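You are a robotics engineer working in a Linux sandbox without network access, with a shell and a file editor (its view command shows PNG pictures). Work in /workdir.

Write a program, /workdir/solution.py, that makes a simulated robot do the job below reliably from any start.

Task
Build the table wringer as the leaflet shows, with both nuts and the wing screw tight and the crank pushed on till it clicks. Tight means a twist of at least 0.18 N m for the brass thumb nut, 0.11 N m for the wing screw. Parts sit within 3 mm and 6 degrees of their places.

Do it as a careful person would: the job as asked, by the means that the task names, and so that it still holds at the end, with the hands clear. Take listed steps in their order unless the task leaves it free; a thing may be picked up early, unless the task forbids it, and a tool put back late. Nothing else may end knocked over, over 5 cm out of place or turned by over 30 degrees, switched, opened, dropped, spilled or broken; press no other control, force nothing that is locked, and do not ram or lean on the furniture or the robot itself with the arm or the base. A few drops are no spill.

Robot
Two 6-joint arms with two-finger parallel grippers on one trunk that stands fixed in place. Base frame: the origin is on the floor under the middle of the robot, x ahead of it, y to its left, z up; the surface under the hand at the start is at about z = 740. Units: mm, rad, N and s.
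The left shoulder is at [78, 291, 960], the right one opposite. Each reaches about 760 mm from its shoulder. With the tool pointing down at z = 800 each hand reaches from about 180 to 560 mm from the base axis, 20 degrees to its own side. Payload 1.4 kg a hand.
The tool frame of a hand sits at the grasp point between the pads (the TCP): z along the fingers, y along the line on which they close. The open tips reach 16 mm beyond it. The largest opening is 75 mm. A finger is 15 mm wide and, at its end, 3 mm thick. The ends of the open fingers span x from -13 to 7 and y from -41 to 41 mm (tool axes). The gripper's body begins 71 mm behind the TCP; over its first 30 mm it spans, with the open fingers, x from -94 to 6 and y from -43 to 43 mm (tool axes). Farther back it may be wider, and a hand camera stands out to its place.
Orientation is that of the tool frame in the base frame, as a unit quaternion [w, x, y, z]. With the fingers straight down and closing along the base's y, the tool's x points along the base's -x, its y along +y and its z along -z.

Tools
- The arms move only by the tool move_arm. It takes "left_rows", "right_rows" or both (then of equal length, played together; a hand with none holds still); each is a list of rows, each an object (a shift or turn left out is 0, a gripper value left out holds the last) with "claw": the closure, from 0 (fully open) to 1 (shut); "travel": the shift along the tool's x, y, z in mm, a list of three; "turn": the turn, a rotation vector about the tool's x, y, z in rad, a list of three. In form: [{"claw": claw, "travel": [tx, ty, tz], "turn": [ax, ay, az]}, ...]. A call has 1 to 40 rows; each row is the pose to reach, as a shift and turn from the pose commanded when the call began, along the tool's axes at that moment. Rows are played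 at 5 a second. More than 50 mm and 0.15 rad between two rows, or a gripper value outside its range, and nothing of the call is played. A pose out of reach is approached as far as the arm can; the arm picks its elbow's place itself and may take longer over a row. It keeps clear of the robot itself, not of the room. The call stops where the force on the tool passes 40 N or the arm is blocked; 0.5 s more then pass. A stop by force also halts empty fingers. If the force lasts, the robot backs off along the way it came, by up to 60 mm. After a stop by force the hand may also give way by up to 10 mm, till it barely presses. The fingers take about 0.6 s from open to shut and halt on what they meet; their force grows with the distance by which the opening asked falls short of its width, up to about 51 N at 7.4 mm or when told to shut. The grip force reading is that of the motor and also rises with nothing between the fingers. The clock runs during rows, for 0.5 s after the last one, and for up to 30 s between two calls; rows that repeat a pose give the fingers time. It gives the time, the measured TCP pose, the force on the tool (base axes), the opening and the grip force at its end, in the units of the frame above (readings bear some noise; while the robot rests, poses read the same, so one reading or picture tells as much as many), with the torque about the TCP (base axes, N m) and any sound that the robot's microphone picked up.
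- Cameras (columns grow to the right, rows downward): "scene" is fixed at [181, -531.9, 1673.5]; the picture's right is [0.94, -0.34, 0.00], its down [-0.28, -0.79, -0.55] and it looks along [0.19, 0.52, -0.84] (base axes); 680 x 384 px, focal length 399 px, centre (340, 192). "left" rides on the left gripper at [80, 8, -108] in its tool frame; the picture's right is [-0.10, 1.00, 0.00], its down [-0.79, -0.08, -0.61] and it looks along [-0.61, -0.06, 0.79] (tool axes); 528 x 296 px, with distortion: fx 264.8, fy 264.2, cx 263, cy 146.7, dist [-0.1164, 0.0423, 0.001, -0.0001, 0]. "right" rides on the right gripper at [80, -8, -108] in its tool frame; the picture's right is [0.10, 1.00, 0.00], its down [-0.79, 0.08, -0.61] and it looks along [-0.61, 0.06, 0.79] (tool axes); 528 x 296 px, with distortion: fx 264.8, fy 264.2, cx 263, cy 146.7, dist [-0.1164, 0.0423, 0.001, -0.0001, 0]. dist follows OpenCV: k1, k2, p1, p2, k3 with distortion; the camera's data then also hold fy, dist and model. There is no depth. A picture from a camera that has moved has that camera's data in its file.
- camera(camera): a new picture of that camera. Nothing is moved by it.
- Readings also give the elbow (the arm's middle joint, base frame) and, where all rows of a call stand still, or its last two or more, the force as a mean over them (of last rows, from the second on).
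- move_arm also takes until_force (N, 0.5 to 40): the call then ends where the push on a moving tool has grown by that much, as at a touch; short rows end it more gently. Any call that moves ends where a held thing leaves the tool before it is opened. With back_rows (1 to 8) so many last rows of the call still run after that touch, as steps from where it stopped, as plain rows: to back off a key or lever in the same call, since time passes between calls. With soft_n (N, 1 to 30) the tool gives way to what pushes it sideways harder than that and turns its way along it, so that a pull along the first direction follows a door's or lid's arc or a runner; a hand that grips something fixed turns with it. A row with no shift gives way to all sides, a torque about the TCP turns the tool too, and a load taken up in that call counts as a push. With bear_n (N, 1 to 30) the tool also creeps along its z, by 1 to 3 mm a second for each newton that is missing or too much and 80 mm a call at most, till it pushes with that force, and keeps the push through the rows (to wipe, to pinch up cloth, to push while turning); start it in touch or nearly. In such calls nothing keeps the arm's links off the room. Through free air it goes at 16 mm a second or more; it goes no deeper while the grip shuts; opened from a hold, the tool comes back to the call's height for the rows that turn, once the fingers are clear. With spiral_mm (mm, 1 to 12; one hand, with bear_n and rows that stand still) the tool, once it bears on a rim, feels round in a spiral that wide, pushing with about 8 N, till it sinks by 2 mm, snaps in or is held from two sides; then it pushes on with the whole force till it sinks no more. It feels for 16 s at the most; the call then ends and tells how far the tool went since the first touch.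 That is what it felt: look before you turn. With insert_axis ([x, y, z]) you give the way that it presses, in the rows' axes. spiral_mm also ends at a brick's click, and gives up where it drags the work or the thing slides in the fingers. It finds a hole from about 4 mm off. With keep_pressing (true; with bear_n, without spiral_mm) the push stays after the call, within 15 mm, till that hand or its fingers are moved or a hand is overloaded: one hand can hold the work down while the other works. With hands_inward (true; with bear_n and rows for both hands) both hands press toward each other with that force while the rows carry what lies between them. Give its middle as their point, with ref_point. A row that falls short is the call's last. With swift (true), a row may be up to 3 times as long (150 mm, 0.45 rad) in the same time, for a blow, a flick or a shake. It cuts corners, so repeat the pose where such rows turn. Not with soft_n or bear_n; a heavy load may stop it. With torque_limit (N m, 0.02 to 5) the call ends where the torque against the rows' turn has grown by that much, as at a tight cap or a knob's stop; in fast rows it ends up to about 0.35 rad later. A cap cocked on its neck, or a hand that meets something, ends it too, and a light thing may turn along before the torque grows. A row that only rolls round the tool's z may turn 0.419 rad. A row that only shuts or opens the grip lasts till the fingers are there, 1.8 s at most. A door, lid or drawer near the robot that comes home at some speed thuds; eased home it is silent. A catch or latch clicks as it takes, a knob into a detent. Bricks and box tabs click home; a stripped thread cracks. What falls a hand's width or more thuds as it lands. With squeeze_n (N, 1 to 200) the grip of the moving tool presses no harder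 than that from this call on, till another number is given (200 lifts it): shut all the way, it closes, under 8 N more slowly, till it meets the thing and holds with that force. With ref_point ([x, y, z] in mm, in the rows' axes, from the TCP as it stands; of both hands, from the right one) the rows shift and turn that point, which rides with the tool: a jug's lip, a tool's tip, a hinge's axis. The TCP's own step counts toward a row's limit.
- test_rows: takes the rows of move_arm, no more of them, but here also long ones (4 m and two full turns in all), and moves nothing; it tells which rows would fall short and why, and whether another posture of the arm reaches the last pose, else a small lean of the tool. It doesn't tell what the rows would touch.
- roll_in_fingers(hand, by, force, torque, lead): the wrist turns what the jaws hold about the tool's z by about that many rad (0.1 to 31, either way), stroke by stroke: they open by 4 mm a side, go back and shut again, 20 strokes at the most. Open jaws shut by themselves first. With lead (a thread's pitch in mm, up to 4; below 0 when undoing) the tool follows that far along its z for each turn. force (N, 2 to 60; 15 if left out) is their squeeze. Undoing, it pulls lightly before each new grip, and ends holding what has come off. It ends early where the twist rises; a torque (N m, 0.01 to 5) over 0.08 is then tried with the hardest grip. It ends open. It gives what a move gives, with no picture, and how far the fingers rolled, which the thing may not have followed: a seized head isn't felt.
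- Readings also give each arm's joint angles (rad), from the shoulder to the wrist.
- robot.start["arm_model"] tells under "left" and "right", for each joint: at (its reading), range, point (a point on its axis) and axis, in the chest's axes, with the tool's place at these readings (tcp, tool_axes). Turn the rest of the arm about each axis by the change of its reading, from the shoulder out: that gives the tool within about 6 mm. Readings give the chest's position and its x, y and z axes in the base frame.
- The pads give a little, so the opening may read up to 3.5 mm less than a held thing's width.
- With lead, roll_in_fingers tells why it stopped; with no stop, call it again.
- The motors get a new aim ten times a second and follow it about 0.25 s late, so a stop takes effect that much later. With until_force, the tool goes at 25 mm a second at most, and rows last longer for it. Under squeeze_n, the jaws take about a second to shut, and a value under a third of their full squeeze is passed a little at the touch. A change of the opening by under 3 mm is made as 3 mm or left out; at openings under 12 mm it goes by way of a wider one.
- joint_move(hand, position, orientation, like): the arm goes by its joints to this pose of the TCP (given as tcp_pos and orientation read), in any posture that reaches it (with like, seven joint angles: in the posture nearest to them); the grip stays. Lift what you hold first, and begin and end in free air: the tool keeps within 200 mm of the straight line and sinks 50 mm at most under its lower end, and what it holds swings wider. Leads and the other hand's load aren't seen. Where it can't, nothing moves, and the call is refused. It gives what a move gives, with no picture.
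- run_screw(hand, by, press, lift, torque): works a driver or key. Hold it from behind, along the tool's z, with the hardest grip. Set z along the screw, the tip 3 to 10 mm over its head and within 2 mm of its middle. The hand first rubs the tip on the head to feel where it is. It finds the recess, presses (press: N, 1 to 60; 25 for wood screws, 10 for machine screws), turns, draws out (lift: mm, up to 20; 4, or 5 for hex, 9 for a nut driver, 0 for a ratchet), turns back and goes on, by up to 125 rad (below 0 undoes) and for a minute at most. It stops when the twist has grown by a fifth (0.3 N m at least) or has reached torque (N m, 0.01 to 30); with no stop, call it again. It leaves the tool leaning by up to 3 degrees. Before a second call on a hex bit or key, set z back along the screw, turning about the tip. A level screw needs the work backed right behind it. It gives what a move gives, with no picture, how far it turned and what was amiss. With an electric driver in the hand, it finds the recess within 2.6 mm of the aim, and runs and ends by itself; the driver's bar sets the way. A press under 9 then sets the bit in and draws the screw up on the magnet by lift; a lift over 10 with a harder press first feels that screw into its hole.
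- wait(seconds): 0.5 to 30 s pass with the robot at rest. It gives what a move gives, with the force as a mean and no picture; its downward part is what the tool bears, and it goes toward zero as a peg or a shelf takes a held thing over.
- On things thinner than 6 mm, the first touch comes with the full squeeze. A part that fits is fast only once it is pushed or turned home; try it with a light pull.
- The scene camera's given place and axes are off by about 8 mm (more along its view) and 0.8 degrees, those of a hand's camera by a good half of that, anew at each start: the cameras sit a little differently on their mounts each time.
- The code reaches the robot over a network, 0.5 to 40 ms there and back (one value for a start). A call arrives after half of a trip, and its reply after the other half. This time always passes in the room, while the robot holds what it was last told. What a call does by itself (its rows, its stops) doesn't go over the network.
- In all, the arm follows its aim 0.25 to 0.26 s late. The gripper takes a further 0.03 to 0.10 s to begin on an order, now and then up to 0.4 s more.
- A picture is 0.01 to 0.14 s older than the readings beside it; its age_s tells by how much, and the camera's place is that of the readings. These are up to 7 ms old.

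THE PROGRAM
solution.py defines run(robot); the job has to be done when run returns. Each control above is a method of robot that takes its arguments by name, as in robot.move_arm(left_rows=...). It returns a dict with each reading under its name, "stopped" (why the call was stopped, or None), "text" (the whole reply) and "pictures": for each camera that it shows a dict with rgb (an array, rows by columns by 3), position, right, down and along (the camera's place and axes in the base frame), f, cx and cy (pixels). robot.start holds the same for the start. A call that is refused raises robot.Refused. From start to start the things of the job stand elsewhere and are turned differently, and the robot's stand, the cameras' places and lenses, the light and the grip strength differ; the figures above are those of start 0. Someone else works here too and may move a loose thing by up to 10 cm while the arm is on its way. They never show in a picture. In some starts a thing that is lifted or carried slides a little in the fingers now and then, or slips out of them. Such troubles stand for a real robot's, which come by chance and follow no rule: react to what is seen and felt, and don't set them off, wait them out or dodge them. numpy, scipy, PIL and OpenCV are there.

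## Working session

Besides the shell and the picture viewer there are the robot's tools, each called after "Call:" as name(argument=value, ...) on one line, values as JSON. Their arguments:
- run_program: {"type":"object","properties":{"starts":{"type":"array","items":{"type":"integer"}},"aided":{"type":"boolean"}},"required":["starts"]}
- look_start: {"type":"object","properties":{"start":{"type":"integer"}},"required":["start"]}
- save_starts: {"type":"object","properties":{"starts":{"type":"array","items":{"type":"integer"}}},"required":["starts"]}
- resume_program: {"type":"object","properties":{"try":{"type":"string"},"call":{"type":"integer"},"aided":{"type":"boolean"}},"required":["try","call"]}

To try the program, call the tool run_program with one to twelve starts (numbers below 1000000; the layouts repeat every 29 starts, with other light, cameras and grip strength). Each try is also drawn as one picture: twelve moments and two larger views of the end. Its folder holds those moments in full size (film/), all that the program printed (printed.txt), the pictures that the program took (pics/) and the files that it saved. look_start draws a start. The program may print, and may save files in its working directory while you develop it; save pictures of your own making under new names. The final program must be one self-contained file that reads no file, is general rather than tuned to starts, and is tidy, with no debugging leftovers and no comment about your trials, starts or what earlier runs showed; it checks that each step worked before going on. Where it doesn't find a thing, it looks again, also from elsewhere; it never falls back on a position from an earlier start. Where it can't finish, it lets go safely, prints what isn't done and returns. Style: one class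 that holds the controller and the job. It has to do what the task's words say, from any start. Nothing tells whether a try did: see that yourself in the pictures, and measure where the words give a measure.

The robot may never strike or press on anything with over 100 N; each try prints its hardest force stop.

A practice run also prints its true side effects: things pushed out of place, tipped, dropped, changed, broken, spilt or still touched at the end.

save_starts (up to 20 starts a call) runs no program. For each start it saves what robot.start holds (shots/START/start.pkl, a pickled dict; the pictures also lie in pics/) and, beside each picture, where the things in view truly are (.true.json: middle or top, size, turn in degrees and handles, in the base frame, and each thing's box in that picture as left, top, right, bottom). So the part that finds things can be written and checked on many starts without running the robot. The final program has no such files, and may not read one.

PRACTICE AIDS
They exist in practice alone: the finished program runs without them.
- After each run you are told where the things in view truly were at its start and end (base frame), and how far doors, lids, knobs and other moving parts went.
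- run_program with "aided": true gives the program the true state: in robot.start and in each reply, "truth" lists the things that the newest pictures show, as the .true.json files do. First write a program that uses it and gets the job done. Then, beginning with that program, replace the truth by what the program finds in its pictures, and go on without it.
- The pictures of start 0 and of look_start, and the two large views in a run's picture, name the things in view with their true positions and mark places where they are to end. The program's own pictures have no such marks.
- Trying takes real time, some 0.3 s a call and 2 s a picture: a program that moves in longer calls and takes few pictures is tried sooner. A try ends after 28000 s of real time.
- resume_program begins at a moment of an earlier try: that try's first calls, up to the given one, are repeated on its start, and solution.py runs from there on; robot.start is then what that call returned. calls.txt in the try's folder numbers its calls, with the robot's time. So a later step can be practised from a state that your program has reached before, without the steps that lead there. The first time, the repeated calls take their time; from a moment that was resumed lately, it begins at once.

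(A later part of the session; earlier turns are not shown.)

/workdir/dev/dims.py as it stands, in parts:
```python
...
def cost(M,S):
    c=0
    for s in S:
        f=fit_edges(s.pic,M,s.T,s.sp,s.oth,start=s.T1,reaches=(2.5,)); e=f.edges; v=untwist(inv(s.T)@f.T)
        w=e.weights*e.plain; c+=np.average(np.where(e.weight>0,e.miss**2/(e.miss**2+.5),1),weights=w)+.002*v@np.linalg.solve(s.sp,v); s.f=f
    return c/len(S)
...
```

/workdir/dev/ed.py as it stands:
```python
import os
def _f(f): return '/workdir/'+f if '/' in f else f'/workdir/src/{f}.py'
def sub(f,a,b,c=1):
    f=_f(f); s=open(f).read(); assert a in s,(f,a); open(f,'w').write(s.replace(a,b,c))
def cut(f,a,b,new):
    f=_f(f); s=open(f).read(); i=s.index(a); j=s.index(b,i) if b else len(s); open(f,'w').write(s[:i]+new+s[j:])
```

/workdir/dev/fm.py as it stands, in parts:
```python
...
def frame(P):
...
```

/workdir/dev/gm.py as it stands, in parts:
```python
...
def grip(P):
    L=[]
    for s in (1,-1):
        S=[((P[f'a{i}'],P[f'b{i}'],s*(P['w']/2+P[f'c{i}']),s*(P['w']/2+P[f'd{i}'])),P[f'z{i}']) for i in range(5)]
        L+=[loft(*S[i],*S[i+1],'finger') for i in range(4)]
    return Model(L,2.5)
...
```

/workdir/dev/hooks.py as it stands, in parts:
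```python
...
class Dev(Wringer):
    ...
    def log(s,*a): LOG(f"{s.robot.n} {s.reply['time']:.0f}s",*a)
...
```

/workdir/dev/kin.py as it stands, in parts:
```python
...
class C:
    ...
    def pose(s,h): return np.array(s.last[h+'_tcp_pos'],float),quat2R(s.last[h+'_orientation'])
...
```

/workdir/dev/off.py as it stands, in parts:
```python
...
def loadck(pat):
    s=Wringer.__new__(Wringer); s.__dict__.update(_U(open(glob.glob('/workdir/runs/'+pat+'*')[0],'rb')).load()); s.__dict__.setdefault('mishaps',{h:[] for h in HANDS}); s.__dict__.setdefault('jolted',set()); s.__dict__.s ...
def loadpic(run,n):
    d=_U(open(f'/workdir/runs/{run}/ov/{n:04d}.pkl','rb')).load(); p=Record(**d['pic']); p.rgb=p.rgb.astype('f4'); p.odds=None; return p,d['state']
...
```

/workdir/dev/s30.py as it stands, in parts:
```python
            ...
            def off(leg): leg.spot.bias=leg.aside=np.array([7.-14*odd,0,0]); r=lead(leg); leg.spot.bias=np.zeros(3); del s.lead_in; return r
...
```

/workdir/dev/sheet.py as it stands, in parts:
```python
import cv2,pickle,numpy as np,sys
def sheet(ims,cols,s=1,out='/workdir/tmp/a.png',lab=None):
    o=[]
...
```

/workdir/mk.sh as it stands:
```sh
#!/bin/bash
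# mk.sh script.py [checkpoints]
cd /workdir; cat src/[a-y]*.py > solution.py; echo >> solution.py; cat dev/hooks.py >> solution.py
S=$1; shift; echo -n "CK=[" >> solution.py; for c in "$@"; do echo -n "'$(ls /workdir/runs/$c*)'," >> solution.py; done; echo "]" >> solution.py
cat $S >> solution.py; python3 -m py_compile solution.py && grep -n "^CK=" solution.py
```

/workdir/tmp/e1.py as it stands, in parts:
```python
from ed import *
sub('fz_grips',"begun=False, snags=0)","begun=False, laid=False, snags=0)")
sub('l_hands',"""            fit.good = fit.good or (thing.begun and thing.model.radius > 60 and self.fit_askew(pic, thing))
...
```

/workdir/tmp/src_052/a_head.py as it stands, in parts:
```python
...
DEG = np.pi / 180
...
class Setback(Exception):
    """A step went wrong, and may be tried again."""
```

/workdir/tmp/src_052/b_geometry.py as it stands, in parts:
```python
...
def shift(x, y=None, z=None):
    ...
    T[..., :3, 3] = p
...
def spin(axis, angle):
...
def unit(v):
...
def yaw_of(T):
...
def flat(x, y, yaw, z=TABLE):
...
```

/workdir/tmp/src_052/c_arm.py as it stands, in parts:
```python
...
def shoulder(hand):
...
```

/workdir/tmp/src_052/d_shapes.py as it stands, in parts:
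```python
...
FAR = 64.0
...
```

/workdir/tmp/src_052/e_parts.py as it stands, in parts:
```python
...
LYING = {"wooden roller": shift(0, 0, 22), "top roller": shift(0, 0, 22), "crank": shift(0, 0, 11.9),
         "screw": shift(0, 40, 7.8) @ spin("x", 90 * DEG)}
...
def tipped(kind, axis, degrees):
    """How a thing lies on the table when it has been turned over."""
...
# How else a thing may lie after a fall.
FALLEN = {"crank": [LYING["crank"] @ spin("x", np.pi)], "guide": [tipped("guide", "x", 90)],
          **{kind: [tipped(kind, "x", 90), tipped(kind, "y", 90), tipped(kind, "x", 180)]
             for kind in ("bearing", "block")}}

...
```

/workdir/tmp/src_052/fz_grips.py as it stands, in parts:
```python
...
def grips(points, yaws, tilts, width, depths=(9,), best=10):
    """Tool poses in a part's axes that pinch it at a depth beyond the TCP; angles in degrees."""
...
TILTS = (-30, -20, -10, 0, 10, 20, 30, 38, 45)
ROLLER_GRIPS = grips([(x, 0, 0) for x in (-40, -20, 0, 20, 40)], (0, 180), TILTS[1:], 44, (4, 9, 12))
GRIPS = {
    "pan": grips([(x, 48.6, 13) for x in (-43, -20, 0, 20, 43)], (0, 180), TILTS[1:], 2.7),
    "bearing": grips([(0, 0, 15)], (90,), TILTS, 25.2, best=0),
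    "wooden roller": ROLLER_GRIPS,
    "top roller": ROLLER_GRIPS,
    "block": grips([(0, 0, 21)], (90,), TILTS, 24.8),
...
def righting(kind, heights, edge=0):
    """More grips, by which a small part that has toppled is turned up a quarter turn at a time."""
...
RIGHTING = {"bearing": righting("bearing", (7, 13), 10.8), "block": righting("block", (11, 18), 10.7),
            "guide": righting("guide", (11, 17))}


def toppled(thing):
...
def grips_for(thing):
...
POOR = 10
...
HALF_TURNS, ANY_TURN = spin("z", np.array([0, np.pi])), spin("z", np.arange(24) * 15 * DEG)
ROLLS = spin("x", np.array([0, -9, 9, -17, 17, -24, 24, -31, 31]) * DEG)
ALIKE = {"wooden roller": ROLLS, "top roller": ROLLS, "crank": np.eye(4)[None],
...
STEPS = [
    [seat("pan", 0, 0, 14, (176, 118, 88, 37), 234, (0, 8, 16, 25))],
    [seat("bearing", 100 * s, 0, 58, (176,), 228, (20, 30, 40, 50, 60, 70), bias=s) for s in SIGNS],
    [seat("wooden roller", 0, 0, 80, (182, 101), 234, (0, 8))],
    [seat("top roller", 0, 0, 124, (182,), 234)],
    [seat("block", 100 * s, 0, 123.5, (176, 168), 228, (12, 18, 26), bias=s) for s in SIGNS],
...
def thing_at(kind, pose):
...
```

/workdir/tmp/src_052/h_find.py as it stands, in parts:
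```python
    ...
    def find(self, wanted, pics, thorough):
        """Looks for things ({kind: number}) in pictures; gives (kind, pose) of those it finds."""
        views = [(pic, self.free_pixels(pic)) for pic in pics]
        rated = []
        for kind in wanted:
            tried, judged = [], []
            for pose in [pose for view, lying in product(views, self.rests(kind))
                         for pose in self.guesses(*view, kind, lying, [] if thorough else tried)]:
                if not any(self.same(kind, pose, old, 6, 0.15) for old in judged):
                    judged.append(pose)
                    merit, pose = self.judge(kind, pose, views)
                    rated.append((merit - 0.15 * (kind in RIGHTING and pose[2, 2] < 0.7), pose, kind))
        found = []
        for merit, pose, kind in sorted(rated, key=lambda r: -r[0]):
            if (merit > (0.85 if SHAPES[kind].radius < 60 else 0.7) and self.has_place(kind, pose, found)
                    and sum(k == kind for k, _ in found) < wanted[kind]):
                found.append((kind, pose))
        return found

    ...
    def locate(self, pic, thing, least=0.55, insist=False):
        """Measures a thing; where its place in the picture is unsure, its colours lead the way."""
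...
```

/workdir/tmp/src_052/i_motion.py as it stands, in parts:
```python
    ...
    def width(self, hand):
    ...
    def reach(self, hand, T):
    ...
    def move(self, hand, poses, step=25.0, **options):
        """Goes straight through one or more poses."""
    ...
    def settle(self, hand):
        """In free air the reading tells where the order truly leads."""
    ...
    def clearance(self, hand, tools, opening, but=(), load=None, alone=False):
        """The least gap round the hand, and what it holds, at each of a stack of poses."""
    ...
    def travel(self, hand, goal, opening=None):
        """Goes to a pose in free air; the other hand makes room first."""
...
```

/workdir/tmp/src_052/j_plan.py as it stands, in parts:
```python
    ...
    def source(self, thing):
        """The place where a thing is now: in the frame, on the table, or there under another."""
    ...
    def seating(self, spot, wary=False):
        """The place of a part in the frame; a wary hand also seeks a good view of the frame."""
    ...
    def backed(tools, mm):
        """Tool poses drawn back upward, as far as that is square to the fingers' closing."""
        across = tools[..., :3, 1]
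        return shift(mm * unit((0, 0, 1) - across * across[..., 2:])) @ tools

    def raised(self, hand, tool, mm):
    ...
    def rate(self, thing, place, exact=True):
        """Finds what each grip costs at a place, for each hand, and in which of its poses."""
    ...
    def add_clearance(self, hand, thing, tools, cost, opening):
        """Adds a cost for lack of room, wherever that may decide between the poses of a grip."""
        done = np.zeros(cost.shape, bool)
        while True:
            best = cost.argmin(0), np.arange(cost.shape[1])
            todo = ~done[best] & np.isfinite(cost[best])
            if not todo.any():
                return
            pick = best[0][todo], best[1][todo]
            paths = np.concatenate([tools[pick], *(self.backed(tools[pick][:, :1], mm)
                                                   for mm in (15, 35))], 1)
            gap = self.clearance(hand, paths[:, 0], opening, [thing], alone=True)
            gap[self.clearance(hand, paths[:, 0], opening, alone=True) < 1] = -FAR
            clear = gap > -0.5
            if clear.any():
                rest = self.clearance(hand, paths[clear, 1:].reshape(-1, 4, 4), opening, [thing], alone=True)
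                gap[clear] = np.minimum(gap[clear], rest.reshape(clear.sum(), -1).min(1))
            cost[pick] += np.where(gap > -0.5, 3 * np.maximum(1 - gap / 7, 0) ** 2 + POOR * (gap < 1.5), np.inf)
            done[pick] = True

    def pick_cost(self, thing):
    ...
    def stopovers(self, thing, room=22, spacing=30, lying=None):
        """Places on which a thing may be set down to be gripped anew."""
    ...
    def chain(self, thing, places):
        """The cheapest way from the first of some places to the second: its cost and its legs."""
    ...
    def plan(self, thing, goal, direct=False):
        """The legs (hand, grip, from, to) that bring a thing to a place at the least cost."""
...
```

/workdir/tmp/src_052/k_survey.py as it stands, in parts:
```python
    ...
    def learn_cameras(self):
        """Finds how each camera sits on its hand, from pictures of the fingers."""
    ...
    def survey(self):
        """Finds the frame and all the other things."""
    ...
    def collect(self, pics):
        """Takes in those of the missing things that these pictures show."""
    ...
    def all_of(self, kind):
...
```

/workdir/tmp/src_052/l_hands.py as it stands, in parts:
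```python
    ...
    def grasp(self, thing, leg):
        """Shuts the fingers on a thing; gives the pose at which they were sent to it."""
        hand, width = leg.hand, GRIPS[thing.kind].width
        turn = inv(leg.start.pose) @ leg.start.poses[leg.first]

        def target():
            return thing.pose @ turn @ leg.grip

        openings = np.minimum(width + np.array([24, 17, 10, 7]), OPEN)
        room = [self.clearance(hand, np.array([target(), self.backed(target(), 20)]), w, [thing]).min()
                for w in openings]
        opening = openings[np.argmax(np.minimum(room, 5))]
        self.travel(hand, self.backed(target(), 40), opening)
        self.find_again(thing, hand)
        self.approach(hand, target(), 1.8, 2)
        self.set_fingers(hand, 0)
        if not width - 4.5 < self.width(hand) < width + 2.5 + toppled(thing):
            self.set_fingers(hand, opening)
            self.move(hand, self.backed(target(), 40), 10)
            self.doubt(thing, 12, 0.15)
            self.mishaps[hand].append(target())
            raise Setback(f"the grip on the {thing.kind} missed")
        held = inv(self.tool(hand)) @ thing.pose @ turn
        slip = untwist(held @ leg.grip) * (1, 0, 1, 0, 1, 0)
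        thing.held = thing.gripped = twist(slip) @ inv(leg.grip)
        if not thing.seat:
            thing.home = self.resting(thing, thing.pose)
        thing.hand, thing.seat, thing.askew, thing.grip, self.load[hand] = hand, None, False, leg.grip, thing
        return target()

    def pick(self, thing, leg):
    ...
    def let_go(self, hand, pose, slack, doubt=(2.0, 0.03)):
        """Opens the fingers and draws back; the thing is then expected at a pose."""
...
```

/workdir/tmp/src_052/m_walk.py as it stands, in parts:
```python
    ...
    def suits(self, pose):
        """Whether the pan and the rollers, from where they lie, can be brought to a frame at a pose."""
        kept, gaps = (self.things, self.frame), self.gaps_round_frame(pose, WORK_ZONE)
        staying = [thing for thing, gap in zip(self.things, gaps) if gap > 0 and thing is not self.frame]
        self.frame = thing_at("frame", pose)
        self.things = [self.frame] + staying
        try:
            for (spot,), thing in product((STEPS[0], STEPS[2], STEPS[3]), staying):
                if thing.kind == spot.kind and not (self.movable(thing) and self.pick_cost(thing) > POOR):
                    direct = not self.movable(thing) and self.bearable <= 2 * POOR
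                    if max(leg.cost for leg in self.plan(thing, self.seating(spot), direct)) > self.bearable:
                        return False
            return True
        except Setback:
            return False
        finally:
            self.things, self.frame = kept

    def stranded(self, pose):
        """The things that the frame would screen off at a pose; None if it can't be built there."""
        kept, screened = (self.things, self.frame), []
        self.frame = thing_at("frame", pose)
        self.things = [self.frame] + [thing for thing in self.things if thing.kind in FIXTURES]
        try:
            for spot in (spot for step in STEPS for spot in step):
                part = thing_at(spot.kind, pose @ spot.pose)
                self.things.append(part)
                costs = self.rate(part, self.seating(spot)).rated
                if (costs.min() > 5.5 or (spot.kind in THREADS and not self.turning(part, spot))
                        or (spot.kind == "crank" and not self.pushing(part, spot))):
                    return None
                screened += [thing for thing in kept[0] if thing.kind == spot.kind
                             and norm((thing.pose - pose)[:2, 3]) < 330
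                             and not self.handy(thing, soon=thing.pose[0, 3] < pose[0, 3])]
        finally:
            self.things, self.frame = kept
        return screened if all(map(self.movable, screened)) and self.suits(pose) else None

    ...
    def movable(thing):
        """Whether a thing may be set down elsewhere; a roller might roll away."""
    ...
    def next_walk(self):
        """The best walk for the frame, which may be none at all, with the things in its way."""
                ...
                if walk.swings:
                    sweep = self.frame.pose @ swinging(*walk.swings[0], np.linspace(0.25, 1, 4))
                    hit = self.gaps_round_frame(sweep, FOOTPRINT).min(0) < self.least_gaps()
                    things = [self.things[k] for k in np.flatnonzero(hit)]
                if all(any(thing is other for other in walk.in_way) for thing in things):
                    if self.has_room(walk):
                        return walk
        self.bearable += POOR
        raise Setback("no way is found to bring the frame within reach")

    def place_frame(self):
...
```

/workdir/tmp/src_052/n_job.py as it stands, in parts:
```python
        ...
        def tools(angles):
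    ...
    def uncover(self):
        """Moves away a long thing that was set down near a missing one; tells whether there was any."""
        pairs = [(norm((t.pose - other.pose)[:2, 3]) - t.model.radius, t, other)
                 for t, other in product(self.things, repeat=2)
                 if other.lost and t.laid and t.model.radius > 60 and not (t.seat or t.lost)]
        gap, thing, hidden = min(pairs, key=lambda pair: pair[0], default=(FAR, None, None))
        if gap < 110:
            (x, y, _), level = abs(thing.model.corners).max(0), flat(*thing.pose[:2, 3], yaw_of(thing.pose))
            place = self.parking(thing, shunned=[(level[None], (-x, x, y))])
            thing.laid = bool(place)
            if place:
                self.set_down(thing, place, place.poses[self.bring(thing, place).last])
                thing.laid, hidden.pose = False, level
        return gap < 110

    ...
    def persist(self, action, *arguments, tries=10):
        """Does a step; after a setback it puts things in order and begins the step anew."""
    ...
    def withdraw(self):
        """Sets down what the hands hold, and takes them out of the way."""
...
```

```bash
cd /workdir && cat > tmp/e2.py <<'E'
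from ed import *
sub('n_job',"default=(FAR, None, None)","default=(np.inf, None, None)")
# rollers
sub('fz_grips',"for x in (-40, -20, 0, 20, 40)], (0, 180), TILTS[1:], 44","for x in (-55, -40, -20, 0, 20, 40, 55)], (0, 180), TILTS[1:], 44")
sub('fz_grips',"[0, -9, 9, -17, 17, -24, 24, -31, 31]","[0, -9, 9, -17, 17, -20, 20, -24, 24, -31, 31]")
sub('j_plan','''        """Adds a cost for lack of room, wherever that may decide between the poses of a grip."""
        done = np.zeros(cost.shape, bool)
''','''        """Adds a cost for lack of room, wherever that may decide between the poses of a grip.

        A roller can't be shifted beforehand, so as a last resort a finger may graze its cradle."""
        done, graze = np.zeros(cost.shape, bool), 3 * ("roller" in thing.kind)
''')
cut('j_plan',"            gap[self.clearance(hand, paths[:, 0], opening, alone=True) < 1]","            done[pick] = True",'''            gap[self.clearance(hand, paths[:, 0], opening, alone=True) < 1 - graze] = -FAR
            clear = gap > -0.5 - graze
            if clear.any():
                rest = self.clearance(hand, paths[clear, 1:].reshape(-1, 4, 4), opening, [thing], alone=True)
                gap[clear] = np.minimum(gap[clear], rest.reshape(clear.sum(), -1).min(1))
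            cost[pick] += np.where(gap > -0.5 - graze, 3 * np.maximum(1 - gap / 7, 0) ** 2 + POOR * (gap < 1.5),
                                   np.inf)
''')
cut('m_walk',"        self.frame = thing_at(\"frame\", pose)\n        self.things = [self.frame] + staying","        except Setback:",'''        self.frame = thing_at("frame", pose)
        try:
            for (spot,), thing in product((STEPS[0], STEPS[2], STEPS[3]), staying):
                if thing.kind != spot.kind:
                    continue
                self.things = staying
                least = self.pick_cost(thing)
                self.things = [self.frame] + staying
                if least < np.inf and not (self.movable(thing) and self.pick_cost(thing) > POOR):
                    direct = not self.movable(thing) and self.bearable <= 2 * POOR
                    legs = self.plan(thing, self.seating(spot), direct)
                    if max(leg.cost for leg in legs) > self.bearable + least * (least > POOR / 2):
                        return False
            return True
''')
sub('m_walk',"and self.suits(pose) else None","and (self.bearable > 3 * POOR or self.suits(pose)) else None")
sub('m_walk','''        return screened if all(map(self.movable, screened)) and (self.bearable > 3 * POOR or self.suits(pose)) else None
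''','''        fit = all(map(self.movable, screened)) and (self.bearable > 3 * POOR or self.suits(pose))
        return screened if fit else None
''')
sub('m_walk','''        raise Setback("no way is found to bring the frame within reach")
''','''        raise (Setback if self.bearable < 6 * POOR else RuntimeError)("the frame can't be brought within reach")
''')
# spring on its side
sub('e_parts','''FALLEN = {"crank": [LYING["crank"] @ spin("x", np.pi)], "guide": [tipped("guide", "x", 90)],
''','''FALLEN = {"crank": [LYING["crank"] @ spin("x", np.pi)],
          **{kind: [tipped(kind, "x", 90)] for kind in ("guide", "spring")},
''')
sub('fz_grips','''            "guide": righting("guide", (11, 17))}
''','''            "guide": righting("guide", (11, 17)), "spring": grips([(0, 0, 3)], (0, 180), TILTS, 2.5, (11,))}
# A spring on its side is pinched by the faces of its leaf, and put in with the hand lying flat.
RIGHTING["spring"].poses = shift(0, 0, 19.3) @ spin("x", 90 * DEG) @ RIGHTING["spring"].poses
''')
sub('l_hands',"hand, width = leg.hand, GRIPS[thing.kind].width","hand, width = leg.hand, grips_for(thing).width")
sub('l_hands',"if not width - 4.5 < self.width(hand)","if not max(width - 4.5, 0.6) < self.width(hand)")
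sub('j_plan','''        """Tool poses drawn back upward, as far as that is square to the fingers' closing."""
        across = tools[..., :3, 1]
        return shift(mm * unit((0, 0, 1) - across * across[..., 2:])) @ tools
''','''        """Tool poses drawn back square to the fingers' closing: upward, unless they lie flat."""
        across = tools[..., :3, 1]
        way = np.where(abs(across[..., 2:]) > 0.9, -tools[..., :3, 2], (0, 0, 1) - across * across[..., 2:])
        return shift(mm * unit(way)) @ tools
''')
E
PYTHONPATH=dev python3 tmp/e2.py; grep -n "GRIPS\[" src/*.py | cut -c1-140; cat runs/05*/log.txt | grep -A1 " shut [0-3]\.[0-9] " | grep -B1 "load.* pan" | grep shut | awk '{print $4}' | sort -n | uniq -c | head -4
cat > tmp/t5.py <<'E'
exec(open('/workdir/dev/off.py').read())
s=loadck('052_start302/ck0246')
sp=s.all_of('spring')[0]
for ns in ((79,81),(106,108),(137,139),(152,154),(173,)):
    pics=[]
    for n in ns:
        p,st=loadpic('052_start302',n); pics.append(p)
    sp.lost=True
    t0=time.time(); s.collect(pics); 
    print(ns,sp.lost,sp.pose[:3,3],sp.pose[2,:3],round(yaw_of(sp.pose)/DEG),[round(s.locate(p,sp).share,2) for p in pics],round(time.time()-t0,1))
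print(s.pick_cost(sp))
spot=STEPS[5][0]
import glob
for f in sorted(glob.glob('/workdir/runs/05[02]*/ck*_block.pkl'))[1::2]:
    s=loadck(f[len('/workdir/runs/'):-4]); sp=s.all_of('spring')[0]
    sp.pose=flat(*sp.pose[:2,3],yaw_of(sp.pose))@FALLEN['spring'][0]
    c=s.pick_cost(sp); goal=s.rate(sp,s.seating(spot,True))
    try: r=[(l.hand[0],round(float(l.cost),1)) for l in s.plan(sp,s.seating(spot,True))]
    except Setback as e: r=str(e)
    print(f[14:26],s.frame.pose[:2,3],round(yaw_of(s.frame.pose)/DEG),round(c,1),goal.rated.min(1),r,flush=True)
E
OMP_NUM_THREADS=1 python3 tmp/t5.py
```

```text
src/fz_grips.py:68:    return joined(GRIPS[kind], *sets)
src/j_plan.py:45:        allowed = abs(GRIPS["screw"].tilts) <= 50 if spot.kind == "screw" else True
      2 2.2
      3 2.3
     14 2.4
      6 2.5
(79, 81) False [479.47 -80.81 746.  ] [0. 1. 0.] 92 [np.float64(0.88), np.float64(0.81)] 1.8
(106, 108) False [479.25 -81.34 746.  ] [0. 1. 0.] 92 [np.float64(0.85), np.float64(0.86)] 1.7
(137, 139) False [470.85 -82.95 746.  ] [0. 1. 0.] 94 [np.float64(0.91), np.float64(0.88)] 1.2
(152, 154) False [475.13 -83.48 740.  ] [0. 0. 1.] 95 [np.float64(0.73), np.float64(0.55)] 1.3
(173,) False [457.34 -82.67 746.  ] [0. 1. 0.] 95 [np.float64(0.84)] 1.0
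2.3623404331099698
050_start290 [386.59 143.58] 35 0.0 [ inf 1.12] [('r', 4.5)]
050_start291 [374.42   4.32] -134 0.0 [ inf 1.37] [('l', 2.5), ('r', 3.0), ('r', 4.9)]
050_start293 [327.37  95.61] -127 0.0 [ inf 0.73] [('r', 2.6), ('r', 3.8)]
050_start294 [401.22  13.96] -142 0.0 [ inf 1.05] [('r', 2.8), ('r', 4.1)]
050_start295 [367.62 177.31] 47 0.0 [inf 1.2] [('l', 2.5), ('r', 3.8)]
050_start296 [388.88 124.37] 35 0.0 [ inf 1.03] [('r', 2.7), ('r', 4.1)]
050_start297 [346.47  24.45] -118 0.0 [inf inf] the place of the spring is out of reach
050_start298 [355.8  239.66] 68 0.0 [ inf 3.62] [('r', 2.5), ('l', 3.0), ('r', 6.7)]
050_start299 [384.94  84.81] 67 0.0 [inf inf] the place of the spring is out of reach
052_start300 [408.97 191.98] -144 0.0 [ inf 1.02] [('r', 3.9)]
052_start301 [358.8   33.84] 43 0.0 [ inf 1.79] [('l', 2.5), ('r', 4.4)]
052_start303 [383.05 189.97] -136 0.0 [ inf 0.34] [('r', 2.5), ('r', 3.1)]
052_start304 [344.59  55.75] -128 0.0 [ inf 0.76] [('r', 3.4)]
052_start305 [393.94 176.98] 37 0.0 [ inf 1.03] [('l', 2.5), ('r', 3.6)]
052_start306 [385.17 223.58] -136 0.0 [ inf 0.48] [('r', 2.5), ('l', 3.0), ('r', 3.3)]
052_start308 [371.    70.21] -136 0.0 [ inf 0.61] [('l', 2.5), ('r', 3.7)]
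052_start309 [407.46  78.14] 68 0.0 [inf inf] the place of the spring is out of reach
052_start311 [344.7   30.29] -123 0.0 [inf 1.1] [('l', 2.5), ('r', 4.7)]
```

```bash
cd /workdir && cat > tmp/t6.py <<'E'
exec(open('/workdir/dev/off.py').read())
s=loadck('052_start307/ck0191_swing'); s.bearable=POOR
top=s.all_of('top roller')[0]
t0=time.time(); print(s.pick_cost(top),time.time()-t0)
t0=time.time(); w=s.next_walk(); print(w.swings,[t.kind for t in w.in_way],time.time()-t0)
for l in s.plan(top,s.seating(STEPS[3][0],True)): print(l.hand,l.cost,l.grip[:3,3],l.start.poses[l.first][2,:3])
seen={}
for f in sorted(glob.glob('/workdir/runs/*/ck*_survey.pkl'))[::-1]:
    n=int(f.split('start')[1].split('/')[0])
    if n%29 in seen: continue
    try: s=loadck(f[len('/workdir/runs/'):-4])
    except Exception as e: continue
    seen[n%29]=1; out=[]
    for kind in ('wooden roller','top roller'):
        t=s.all_of(kind)[0]; out.append(s.pick_cost(t))
        k=t.pose.copy(); u=unit((t.pose[:3,3]-shoulder('left'))*(1,1,0))*14
        for o in s.things:
            if o.kind in ('wooden roller','top roller','cradle'): o.pose=shift(u)@o.pose
        out.append(s.pick_cost(t))
        for o in s.things:
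            if o.kind in ('wooden roller','top roller','cradle'): o.pose=shift(-u)@o.pose
    print(n%29,n,t.pose[:2,3].round(),np.round(out,1),flush=True)
E
OMP_NUM_THREADS=1 timeout 280 python3 tmp/t6.py
```

```text
14.601990327146703 0.38467884063720703
[] [] 8.639071702957153
left 18.938640334731584 [17.92  0.   11.82] [ 0.   -0.41  0.91]
21 311 [511. 440.] [0.1 0.1 0.1 0.2]
20 310 [578. 290.] [0.1 0.1 0.9 1. ]
19 309 [511. 439.] [0.1 0.1 0.2 0.2]
18 308 [553. 368.] [0.1 0.1 0.1 0.3]
17 307 [643. 539.] [ 0.7  1.2  3.7 14.7]
16 306 [586. 475.] [0.1 0.1 1.1 1.5]
15 305 [580. 521.] [0.1 0.1 1.6 1.6]
14 304 [566. 400.] [0.1 0.1 0.5 0.9]
13 303 [615. 455.] [0.2 0.2 1.3 1.6]
12 302 [645. 204.] [0.2 0.6 1.7 2.3]
11 301 [588. 375.] [0.1 0.1 0.5 0.9]
10 300 [496. 490.] [0.1 0.1 0.2 0.2]
9 299 [567. 607.] [0.3 0.4 1.4 1.6]
7 297 [503. 373.] [0.1 0.1 0.1 0.1]
8 298 [556. 558.] [0.3 0.3 0.4 0.4]
6 296 [489. 410.] [0.1 0.1 0.1 0.1]
5 295 [577. 497.] [0.2 0.2 0.5 0.5]
4 294 [626. 311.] [0.1 0.2 1.6 1.8]
3 293 [623. 404.] [0.1 0.6 1.6 2.2]
2 292 [633. 437.] [0.3 0.9 1.9 2.5]
1 291 [523. 295.] [0.1 0.1 0.1 0.1]
0 290 [572. 429.] [0.1 0.1 0.3 0.4]
25 286 [482. 396.] [0.1 0.1 0.1 0.1]
23 284 [530. 596.] [0.3 0.3 0.4 0.4]
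22 283 [657. 345.] [0.5 0.9 2.3 3. ]
28 202 [618. 385.] [0.1 0.1 1.5 1.6]
27 114 [520. 310.] [0.1 0.1 0.1 0.1]
26 113 [575. 498.] [0.2 0.3 0.4 0.4]
24 111 [577. 369.] [0.1 0.1 0.5 0.9]
```

```bash
cd /workdir && cat > tmp/e3.py <<'E'
from ed import *
sub('h_find',"rated.append((merit - 0.15 * (kind in RIGHTING and pose[2, 2] < 0.7), pose, kind))","""odd = kind in RIGHTING and pose[2, 2] < 0.7
                    rated.append((merit - odd * (0.05 if kind == "spring" else 0.15), pose, kind))""")
E
PYTHONPATH=dev python3 tmp/e3.py; cat > tmp/t7.py <<'E'
exec(open('/workdir/dev/off.py').read())
spot=STEPS[5][0]
for run in ('050_start297','050_start299','052_start309','050_start298'):
    f=sorted(glob.glob(f'/workdir/runs/{run}/ck*_block.pkl'))[1]
    s=loadck(f[len('/workdir/runs/'):-4]); sp=s.all_of('spring')[0]
    sp.pose=flat(*sp.pose[:2,3],yaw_of(sp.pose))@FALLEN['spring'][0]
    for tilts,xs,sl in ((TILTS,(0,),(0,)),((-60,-50,-40)+TILTS+(52,60),(0,),(0,)),(TILTS,(0,),(0,12,-12)),(TILTS,(0,),(0,18,-18)),((-60,-50,-40)+TILTS+(52,60),(0,),(0,12,-12))):
        G=grips([(x, 0, 3) for x in xs], (0, 180), tilts, 2.5, (11,)); G.poses=shift(0, 0, 19.3) @ spin("x", 90 * DEG) @ G.poses
        RIGHTING['spring']=G; spot.slants=np.multiply(sl,DEG)
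        goal=s.rate(sp,s.seating(spot,True))
        try: r=[(l.hand[0],round(float(l.cost),1)) for l in s.plan(sp,s.seating(spot,True))]
        except Setback as e: r=str(e)
        print(run,len(tilts),sl,goal.rated.min(1),G.tilts[goal.rated.argmin(1)],r,flush=True)
E
OMP_NUM_THREADS=1 python3 tmp/t7.py; cat dev/s30.py; sed -n 1,135p dev/hooks.py | grep -n "def " 
```

```text
050_start297 9 (0,) [inf inf] [-30 -30] the place of the spring is out of reach
050_start297 14 (0,) [ inf 1.54] [-60  52] [('r', 2.6), ('r', 5.4)]
050_start297 9 (0, 12, -12) [4.69  inf] [ 20 -30] [('r', 2.5), ('l', 3.2), ('l', 7.2)]
050_start297 9 (0, 18, -18) [inf inf] [-30 -30] the place of the spring is out of reach
050_start297 14 (0, 12, -12) [4.69 1.54] [20 52] [('r', 2.6), ('r', 5.4)]
050_start299 9 (0,) [inf inf] [-30 -30] the place of the spring is out of reach
050_start299 14 (0,) [inf inf] [-60 -60] the place of the spring is out of reach
050_start299 9 (0, 12, -12) [inf inf] [-30 -30] the place of the spring is out of reach
050_start299 9 (0, 18, -18) [inf inf] [-30 -30] the place of the spring is out of reach
050_start299 14 (0, 12, -12) [inf inf] [-60 -60] the place of the spring is out of reach
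052_start309 9 (0,) [inf inf] [-30 -30] the place of the spring is out of reach
052_start309 14 (0,) [inf inf] [-60 -60] the place of the spring is out of reach
052_start309 9 (0, 12, -12) [15.09  3.2 ] [20 20] [('l', 2.8), ('r', 5.7)]
052_start309 9 (0, 18, -18) [inf inf] [-30 -30] the place of the spring is out of reach
052_start309 14 (0, 12, -12) [15.09  3.2 ] [20 20] [('l', 2.8), ('r', 5.7)]
050_start298 9 (0,) [ inf 3.62] [-30  38] [('r', 2.5), ('l', 3.0), ('r', 6.7)]
050_start298 14 (0,) [ inf 3.62] [-60  38] [('r', 2.5), ('l', 3.0), ('r', 6.7)]
050_start298 9 (0, 12, -12) [ inf 3.62] [-30  38] [('r', 2.5), ('l', 3.0), ('r', 6.7)]
050_start298 9 (0, 18, -18) [ inf 3.62] [-30  38] [('r', 2.5), ('l', 3.0), ('r', 6.7)]
050_start298 14 (0, 12, -12) [ inf 3.62] [-60  38] [('r', 2.5), ('l', 3.0), ('r', 6.7)]
def topple(s,th,k):
    global grips_for
    old=grips_for; grips_for=lambda t: RIGHTING[t.kind]
    try:
        src=s.rate(th,s.source(th)); P=[s.rate(th,p,False) for p in s.stopovers(th,35,30,FALLEN[th.kind][k])]
        P.sort(key=lambda p:(p.rated+src.rated).min())
        for p in P[:12]:
            c,legs=s.chain(th,[src,s.rate(th,p)])
            if legs: break
        s.log('TOPPLE',th.kind,k,c)
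        s.pick(th,legs[0]); s.set_down(th,p,p.poses[legs[0].last])
        th.lost=True; th.pose=flat(*th.pose[:2,3],0)
    except Exception: LOG(_tb.format_exc())
    grips_for=old; s.persist(lambda: None); s.log('FOUND AS',th.pose[2,:3],th.pose[:3,3])
def script(s):
    s.learn_cameras(); s.survey(); s.ck('survey'); s.persist(s.place_frame); s.ck('placed')
    odd=int(abs(s.robot.start['left_tcp_pos'][0])*10)%2
    for kind,k in (('bearing',1),('guide',0)) if odd else (('block',0),('bearing',0)):
        topple(s,min(s.all_of(kind),key=s.pick_cost),k)
    L=[sp for st in STEPS for sp in st]
    for sp in L:
        if sp.kind=='spring':
            lead=s.lead_in
            def off(leg): leg.spot.bias=leg.aside=np.array([7.-14*odd,0,0]); r=lead(leg); leg.spot.bias=np.zeros(3); del s.lead_in; return r
            s.lead_in=off
        s.persist(s.install,sp)
    for sp in STEPS[-3][:1]+STEPS[-2]: s.persist(s.review,sp)
    s.log('DONE'); s.withdraw(); print('BUILT')
5:    def __init__(s,r,n): s._r=r; s.n=n; s.Refused=r.Refused; s.start=r.start; s.truth=None
6:    def __getattr__(s,k):
8:        def g(**a):
12:    def persistent_id(s,o):
20:    def persistent_load(s,k): return SHAPES[k] if isinstance(k,str) else STEPS[k[0]][k[1]]
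21:def LOG(*a):
23:def dd(T): v=untwist(T); return f'{v[:3]} {v[3:]/DEG}'
25:    def __init__(s,robot,ck=None):
33:    def log(s,*a): LOG(f"{s.robot.n} {s.reply['time']:.0f}s",*a)
34:    def ck(s,name):
37:    def call(s,c,**a):
42:    def flush(s):
51:    def snap(s): 
54:    def look(s,h):
56:    def note(s,pic,f):
58:    def measure(s,pic,th,*a,**k):
62:    def check_load(s,h,pic,*a,**k):
64:    def plan(s,th,goal,*a,**k):
69:    def approach(s,h,T,*a,**k):
71:    def route(s,h,g,*a,**k):
75:    def go(s,h,g,*a,**k):
78:    def tug(s,th,ch):
84:    def swing(s,e,a,h,g,w):
86:    def walks(s,*b):
88:    def move(s,h,*a,**k):
92:    def gauge(s,pic,th,hs):
95:        def sk(*a,**k): F.append(o(*a,**k)); return F[-1]
99:    def advance(s,leg,*a,**k):
101:    def creep(s,leg,ax,mm,*a,**k):
103:    def feel(s,leg,*a,**k): o=s.offset(leg); r=super().feel(leg,*a,**k); s.log('  FEEL',r,o,s.offset(leg),s.reply[leg.hand+'_force']); return r
104:    def on_pins(s,leg):
107:    def recover(s):
110:    def set_fingers(s,h,o,**k):
114:    def install(s,sp):
119:    def job(s,upto=99):
127:    def next_walk(s):
131:    def dump(s):
133:def run(robot):
```

```bash
cd /workdir && cat > tmp/e4.py <<'E'
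from ed import *
sub('fz_grips','''            "guide": righting("guide", (11, 17)), "spring": grips([(0, 0, 3)], (0, 180), TILTS, 2.5, (11,))}
''','''            "guide": righting("guide", (11, 17)),
            "spring": grips([(0, 0, 3)], (0, 180), (-50, -40) + TILTS + (52, 60), 2.5, (11,))}
''')
E
PYTHONPATH=dev python3 tmp/e4.py; cat > dev/s31.py <<'E'
def topple(s,th):
    try:
        src=s.rate(th,s.source(th)); best=(np.inf,)
        for p in s.stopovers(th,35,30):
            c,legs=s.chain(th,[src,s.rate(th,p)])
            if not legs or c>best[0]: continue
            l=legs[0]
            for a in (50,-50):
                P=shift(0,0,9)@p.poses[l.last]@spin('x',a*DEG); T=shift(0,0,np.array([0,30,60]))@P@l.grip
                kept,th.hand=th.hand,l.hand
                ok=s.reach(l.hand,T).min()>0.12 and s.clearance(l.hand,T,24,alone=True).min()>2
                th.hand=kept
                if ok: best=(c,l,P,T)
        s.log('TOPPLE',best[0]); c,l,P,T=best
        s.pick(th,l); s.travel(l.hand,T[2]); s.settle(l.hand); s.move(l.hand,T[0],8)
        s.let_go(l.hand,flat(*P[:2,3],yaw_of(P)),10); th.lost=True
    except Exception: LOG(_tb.format_exc())
    s.persist(lambda: None); s.log('FOUND AS',th.pose[2,:3],th.pose[:3,3])
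def script(s):
    s.learn_cameras(); s.survey(); s.ck('survey'); sp=s.all_of('spring')[0]
    early=int(abs(s.robot.start['left_tcp_pos'][0])*10)%3==0
    if early: topple(s,sp)
    s.persist(s.place_frame); s.ck('placed')
    for spot in [p for st in STEPS[1:7] for p in st]:
        if spot.kind=='spring' and not toppled(sp): topple(s,sp)
        s.persist(s.install,spot)
    s.log('DONE'); s.withdraw(); print('BEAM ON')
E
cat > tmp/t8.py <<'E'
exec(open('/workdir/dev/off.py').read())
import traceback as _tb
LOG=print
exec(open('/workdir/dev/s31.py').read())
for ck in ('052_start302/ck0044','052_start300/ck0044','052_start307/ck0191_swing'):
    s=loadck(ck); s.log=print
    def stop(*a): raise Setback('stop')
    s.pick=stop; s.persist=lambda *a:None
    t0=time.time(); topple(s,s.all_of('spring')[0]); print(time.time()-t0)
E
OMP_NUM_THREADS=1 python3 tmp/t8.py 2>&1 | grep -v "^ \|Trace"; ./mk.sh dev/s31.py
```

```text
TOPPLE 2.697530864197531
Setback: stop

FOUND AS [0. 0. 1.] [467.9  -77.91 740.  ]
0.277935266494751
TOPPLE 3.1049382716049383
Setback: stop

FOUND AS [0. 0. 1.] [334.92  49.32 740.  ]
0.23493289947509766
TOPPLE 2.549382716049383
Setback: stop

FOUND AS [0. 0. 1.] [ 400.71 -359.97  740.  ]
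0.159254789352417
3307:CK=[]
```

Call:
run_program(starts=[302,307,336,312,313,314])

```text
start 302: the program ran to its end; ended at 1664 s after 702 calls; force stops 0; side effects: none; picture: runs/053_start302/film.png
truly, at the start (base frame, mm): wringer frame middle [573.0, -86.0, 849.0], turned -97.0 degrees; drip pan middle [402.0, 400.0, 750.0], turned 106.0 degrees; bronze bearing middle [436.0, 250.0, 751.0], turned 74.0 degrees; pressure block middle [384.0, -258.0, 753.0], turned 84.0 degrees; bronze bearing middle [369.0, 243.0, 751.0], turned -60.0 degrees; pressure block middle [406.0, -175.0, 753.0], turned -41.0 degrees; wooden roller middle [561.0, 220.0, 770.0], turned -18.0 degrees; top roller middle [642.0, 204.0, 770.0], turned 162.0 degrees; leaf spring middle [464.0, -76.0, 750.0], turned -88.0 degrees; top beam middle [391.0, -14.0, 750.0], turned -89.0 degrees; steel collar middle [450.0, 87.0, 746.0], turned 13.0 degrees; feed board middle [570.0, -315.0, 746.0], turned -88.0 degrees; cloth guide middle [677.0, -257.0, 751.0], turned -67.0 degrees; steel collar middle [715.0, -137.0, 746.0], turned -166.0 degrees; feed board middle [713.0, -418.0, 746.0], turned 25.0 degrees; cloth guide middle [632.0, -585.0, 751.0], turned 154.0 degrees
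truly, at the end (base frame, mm): wringer frame middle [475.0, -71.0, 849.0], turned -140.0 degrees; drip pan middle [402.0, 400.0, 750.0], turned 106.0 degrees; bronze bearing middle [436.0, 250.0, 751.0], turned 74.0 degrees; wooden roller middle [561.0, 220.0, 770.0], turned -18.0 degrees; top roller middle [642.0, 204.0, 770.0], turned 162.0 degrees; leaf spring middle [516.0, 428.0, 750.0], turned 90.0 degrees; top beam middle [623.0, 468.0, 750.0], turned 59.0 degrees; feed board middle [590.0, -321.0, 746.0], turned -60.0 degrees; cloth guide middle [677.0, -257.0, 751.0], turned -67.0 degrees; steel collar middle [715.0, -137.0, 746.0], turned -166.0 degrees; feed board middle [713.0, -418.0, 746.0], turned 25.0 degrees; brass thumb nut middle [472.0, -314.0, 748.0], turned -12.0 degrees; brass thumb nut middle [339.0, -418.0, 748.0], turned -162.0 degrees; wing screw middle [545.0, -547.0, 748.0], turned 150.0 degrees; crank middle [381.0, -492.0, 752.0], turned -26.0 degrees; screw stand middle [505.0, -425.0, 759.0], turned -90.0 degrees
Setback: the collar slipped in the fingers.
Setback: not found: collar.
Setback: the right hand was stopped: it falls short.
Setback: not found: collar.
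Setback: not found: collar.
Setback: not found: collar.
Setback: not found: collar.
CRASH <run_path>.Setback: not found: collar

start 307: the program ran to its end; ended at 993 s after 538 calls; force stops 1, the hardest at 40 N; side effects: none; picture: runs/053_start307/film.png
truly, at the start (base frame, mm): wringer frame middle [568.0, 230.0, 849.0], turned 156.0 degrees; drip pan middle [412.0, 593.0, 750.0], turned -88.0 degrees; bronze bearing middle [419.0, 377.0, 751.0], turned -87.0 degrees; pressure block middle [491.0, -337.0, 753.0], turned -22.0 degrees; bronze bearing middle [304.0, 513.0, 751.0], turned -77.0 degrees; pressure block middle [347.0, 74.0, 753.0], turned -48.0 degrees; wooden roller middle [561.0, 535.0, 770.0], turned 1.0 degrees; top roller middle [643.0, 546.0, 770.0], turned -179.0 degrees; leaf spring middle [397.0, 187.0, 750.0], turned -91.0 degrees; top beam middle [324.0, 278.0, 750.0], turned -79.0 degrees; steel collar middle [451.0, -59.0, 746.0], turned 118.0 degrees; feed board middle [535.0, 16.0, 746.0], turned -73.0 degrees; cloth guide middle [377.0, -263.0, 751.0], turned 33.0 degrees; steel collar middle [441.0, -311.0, 746.0], turned 64.0 degrees; feed board middle [699.0, -103.0, 746.0], turned -176.0 degrees; cloth guide middle [613.0, -283.0, 751.0], turned -3.0 degrees
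truly, at the end (base frame, mm): wringer frame middle [454.0, 233.0, 849.0], turned -144.0 degrees; drip pan middle [412.0, 593.0, 750.0], turned -88.0 degrees; top beam middle [451.0, 231.0, 926.0], turned -144.0 degrees; feed board middle [532.0, -172.0, 746.0], turned -89.0 degrees; steel collar middle [441.0, -311.0, 746.0], turned 64.0 degrees; feed board middle [699.0, -103.0, 746.0], turned -176.0 degrees; cloth guide middle [613.0, -283.0, 751.0], turned -3.0 degrees; brass thumb nut middle [300.0, -14.0, 748.0], turned -101.0 degrees; wing screw middle [673.0, -198.0, 748.0], turned -9.0 degrees
Setback: the right hand was stopped: stopped in row 2 (right hand): the force on the tool passed its limit at 40 N (the readings are from after the stop); the commanded pose is now the measured one.
Setback: the frame can't be brought within reach.
Setback: the bearing is not where it was.
BEAM ON

start 336: the program ran to its end; ended at 955 s after 505 calls; force stops 0; side effects: none; picture: runs/053_start336/film.png
truly, at the start (base frame, mm): wringer frame middle [568.0, 230.0, 849.0], turned 156.0 degrees; drip pan middle [412.0, 593.0, 750.0], turned -88.0 degrees; bronze bearing middle [419.0, 377.0, 751.0], turned -87.0 degrees; pressure block middle [491.0, -337.0, 753.0], turned -22.0 degrees; bronze bearing middle [304.0, 513.0, 751.0], turned -77.0 degrees; pressure block middle [347.0, 74.0, 753.0], turned -48.0 degrees; wooden roller middle [561.0, 535.0, 770.0], turned 1.0 degrees; top roller middle [643.0, 546.0, 770.0], turned -179.0 degrees; leaf spring middle [397.0, 187.0, 750.0], turned -91.0 degrees; top beam middle [324.0, 278.0, 750.0], turned -79.0 degrees; steel collar middle [451.0, -59.0, 746.0], turned 118.0 degrees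; feed board middle [535.0, 16.0, 746.0], turned -73.0 degrees; cloth guide middle [377.0, -263.0, 751.0], turned 33.0 degrees; steel collar middle [441.0, -311.0, 746.0], turned 64.0 degrees; feed board middle [699.0, -103.0, 746.0], turned -176.0 degrees; cloth guide middle [613.0, -283.0, 751.0], turned -3.0 degrees
truly, at the end (base frame, mm): wringer frame middle [393.0, 224.0, 849.0], turned -133.0 degrees; drip pan middle [412.0, 593.0, 750.0], turned -88.0 degrees; wooden roller middle [382.0, 211.0, 820.0], turned -43.0 degrees; top beam middle [389.0, 220.0, 926.0], turned -133.0 degrees; steel collar middle [451.0, -59.0, 746.0], turned 118.0 degrees; feed board middle [525.0, -84.0, 746.0], turned -89.0 degrees; cloth guide middle [377.0, -263.0, 751.0], turned 33.0 degrees; steel collar middle [441.0, -311.0, 746.0], turned 64.0 degrees; feed board middle [699.0, -103.0, 746.0], turned -176.0 degrees; cloth guide middle [613.0, -283.0, 751.0], turned -3.0 degrees; brass thumb nut middle [339.0, -77.0, 748.0], turned 153.0 degrees; brass thumb nut middle [300.0, -14.0, 748.0], turned -101.0 degrees; wing screw middle [673.0, -198.0, 748.0], turned -9.0 degrees; crank middle [358.0, -172.0, 752.0], turned 2.0 degrees
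Setback: the spring is not where it was.
Setback: the frame can't be brought within reach.
BEAM ON

start 312: the program ran to its end; ended at 1298 s after 668 calls; force stops 0; side effects: mg spring is still touched; picture: runs/053_start312/film.png
truly, at the start (base frame, mm): wringer frame middle [520.0, 52.0, 849.0], turned -91.0 degrees; drip pan middle [438.0, 443.0, 750.0], turned -89.0 degrees; bronze bearing middle [673.0, 123.0, 751.0], turned 129.0 degrees; pressure block middle [394.0, -235.0, 753.0], turned -166.0 degrees; bronze bearing middle [323.0, 236.0, 751.0], turned -179.0 degrees; pressure block middle [688.0, -247.0, 753.0], turned -98.0 degrees; wooden roller middle [574.0, 350.0, 770.0], turned -9.0 degrees; top roller middle [656.0, 347.0, 770.0], turned 171.0 degrees; leaf spring middle [393.0, -23.0, 750.0], turned -89.0 degrees; top beam middle [329.0, 43.0, 750.0], turned -95.0 degrees; steel collar middle [284.0, -144.0, 746.0], turned -154.0 degrees; feed board middle [517.0, -202.0, 746.0], turned -82.0 degrees; cloth guide middle [436.0, -100.0, 751.0], turned 74.0 degrees; steel collar middle [683.0, -387.0, 746.0], turned 122.0 degrees; feed board middle [620.0, -256.0, 746.0], turned -85.0 degrees; cloth guide middle [458.0, -444.0, 751.0], turned 135.0 degrees
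truly, at the end (base frame, mm): wringer frame middle [373.0, 77.0, 849.0], turned -116.0 degrees; drip pan middle [438.0, 443.0, 750.0], turned -89.0 degrees; bronze bearing middle [414.0, 163.0, 809.0], turned 64.0 degrees; bronze bearing middle [328.0, -18.0, 809.0], turned -116.0 degrees; pressure block middle [414.0, 163.0, 877.0], turned 64.0 degrees; wooden roller middle [366.0, 63.0, 820.0], turned 154.0 degrees; top roller middle [372.0, 72.0, 864.0], turned -26.0 degrees; leaf spring middle [527.0, 60.0, 817.0], turned 79.0 degrees; top beam middle [336.0, 483.0, 750.0], turned 90.0 degrees; steel collar middle [284.0, -144.0, 746.0], turned -154.0 degrees; feed board middle [517.0, -202.0, 746.0], turned -82.0 degrees; cloth guide middle [436.0, -100.0, 751.0], turned 74.0 degrees; steel collar middle [683.0, -387.0, 746.0], turned 122.0 degrees; feed board middle [620.0, -256.0, 746.0], turned -85.0 degrees; cloth guide middle [458.0, -444.0, 751.0], turned 135.0 degrees; brass thumb nut middle [647.0, 48.0, 748.0], turned 84.0 degrees
Setback: the spring can't be made out in the fingers.
Setback: the spring can't be made out in the fingers.
Setback: the spring can't be made out in the fingers.
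Setback: the spring can't be made out in the fingers.
Setback: the spring can't be made out in the fingers.
Setback: the spring can't be made out in the fingers.
Setback: the spring can't be made out in the fingers.
Setback: the spring slipped in the fingers.
Setback: the spring slipped in the fingers.
Setback: the spring can't be made out in the fingers.
CRASH <run_path>.Setback: the spring can't be made out in the fingers

start 313: the program ran to its end; ended at 1166 s after 617 calls; force stops 0; side effects: none; picture: runs/053_start313/film.png
truly, at the start (base frame, mm): wringer frame middle [489.0, 284.0, 849.0], turned -77.0 degrees; drip pan middle [303.0, 632.0, 750.0], turned 119.0 degrees; bronze bearing middle [656.0, 404.0, 751.0], turned 43.0 degrees; pressure block middle [301.0, -32.0, 753.0], turned 34.0 degrees; bronze bearing middle [660.0, 252.0, 751.0], turned -19.0 degrees; pressure block middle [682.0, 80.0, 753.0], turned 62.0 degrees; wooden roller middle [452.0, 607.0, 770.0], turned -11.0 degrees; top roller middle [534.0, 602.0, 770.0], turned 169.0 degrees; leaf spring middle [329.0, 290.0, 750.0], turned -87.0 degrees; top beam middle [263.0, 272.0, 750.0], turned 91.0 degrees; steel collar middle [242.0, 66.0, 746.0], turned -20.0 degrees; feed board middle [435.0, 33.0, 746.0], turned -96.0 degrees; cloth guide middle [609.0, -241.0, 751.0], turned -72.0 degrees; steel collar middle [280.0, 16.0, 746.0], turned 142.0 degrees; feed board middle [617.0, -95.0, 746.0], turned 175.0 degrees; cloth guide middle [511.0, -223.0, 751.0], turned 87.0 degrees
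truly, at the end (base frame, mm): wringer frame middle [334.0, 186.0, 849.0], turned 62.0 degrees; drip pan middle [303.0, 632.0, 750.0], turned 119.0 degrees; top roller middle [338.0, 191.0, 864.0], turned 152.0 degrees; leaf spring middle [336.0, 189.0, 895.0], turned 62.0 degrees; top beam middle [336.0, 190.0, 926.0], turned 62.0 degrees; steel collar middle [263.0, -57.0, 746.0], turned -51.0 degrees; feed board middle [435.0, 33.0, 746.0], turned -96.0 degrees; cloth guide middle [609.0, -241.0, 751.0], turned -72.0 degrees; steel collar middle [280.0, 16.0, 746.0], turned 142.0 degrees; feed board middle [617.0, -95.0, 746.0], turned 175.0 degrees; cloth guide middle [511.0, -223.0, 751.0], turned 87.0 degrees; brass thumb nut middle [251.0, -210.0, 748.0], turned -104.0 degrees; brass thumb nut middle [520.0, 51.0, 748.0], turned -128.0 degrees; wing screw middle [477.0, -163.0, 748.0], turned -7.0 degrees; crank middle [319.0, -130.0, 752.0], turned 6.0 degrees; roller rest middle [494.0, 609.0, 747.0], turned -101.0 degrees
Setback: the spring can't be made out in the fingers.
Setback: the spring does not sit in its place.
Setback: the spring does not sit in its place.
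BEAM ON

start 314: the program ran to its end; ended at 747 s after 402 calls; force stops 0; side effects: none; picture: runs/053_start314/film.png
truly, at the start (base frame, mm): wringer frame middle [564.0, 81.0, 849.0], turned 84.0 degrees; drip pan middle [358.0, 438.0, 750.0], turned -96.0 degrees; bronze bearing middle [318.0, 264.0, 751.0], turned 74.0 degrees; pressure block middle [281.0, -366.0, 753.0], turned -14.0 degrees; bronze bearing middle [241.0, 261.0, 751.0], turned -81.0 degrees; pressure block middle [337.0, -395.0, 753.0], turned -148.0 degrees; wooden roller middle [489.0, 374.0, 770.0], turned -9.0 degrees; top roller middle [572.0, 370.0, 770.0], turned 171.0 degrees; leaf spring middle [374.0, 156.0, 750.0], turned -86.0 degrees; top beam middle [297.0, 72.0, 750.0], turned -94.0 degrees; steel collar middle [380.0, -485.0, 746.0], turned -105.0 degrees; feed board middle [477.0, -234.0, 746.0], turned -90.0 degrees; cloth guide middle [664.0, -257.0, 751.0], turned 164.0 degrees; steel collar middle [368.0, -178.0, 746.0], turned 108.0 degrees; feed board middle [550.0, -201.0, 746.0], turned -88.0 degrees; cloth guide middle [247.0, -136.0, 751.0], turned 101.0 degrees
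truly, at the end (base frame, mm): wringer frame middle [332.0, 14.0, 849.0], turned 64.0 degrees; drip pan middle [358.0, 438.0, 750.0], turned -96.0 degrees; bronze bearing middle [379.0, 108.0, 809.0], turned 64.0 degrees; pressure block middle [290.0, -71.0, 877.0], turned 63.0 degrees; bronze bearing middle [290.0, -71.0, 809.0], turned -117.0 degrees; pressure block middle [379.0, 108.0, 877.0], turned 64.0 degrees; wooden roller middle [338.0, 28.0, 820.0], turned 154.0 degrees; top roller middle [335.0, 17.0, 864.0], turned 154.0 degrees; leaf spring middle [379.0, 589.0, 746.0], turned -30.0 degrees; top beam middle [520.0, -413.0, 750.0], turned -179.0 degrees; steel collar middle [380.0, -485.0, 746.0], turned -105.0 degrees; feed board middle [477.0, -234.0, 746.0], turned -90.0 degrees; cloth guide middle [664.0, -257.0, 751.0], turned 164.0 degrees; steel collar middle [368.0, -178.0, 746.0], turned 108.0 degrees; feed board middle [550.0, -201.0, 746.0], turned -88.0 degrees; cloth guide middle [247.0, -136.0, 751.0], turned 101.0 degrees
Setback: the place of the spring is out of reach.
Setback: the place of the spring is out of reach.
Setback: the place of the spring is out of reach.
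Setback: the place of the spring is out of reach.
Setback: the place of the spring is out of reach.
Setback: the place of the spring is out of reach.
Setback: the place of the spring is out of reach.
Setback: the place of the spring is out of reach.
Setback: the place of the spring is out of reach.
Setback: the place of the spring is out of reach.
CRASH <run_path>.Setback: the place of the spring is out of reach
```

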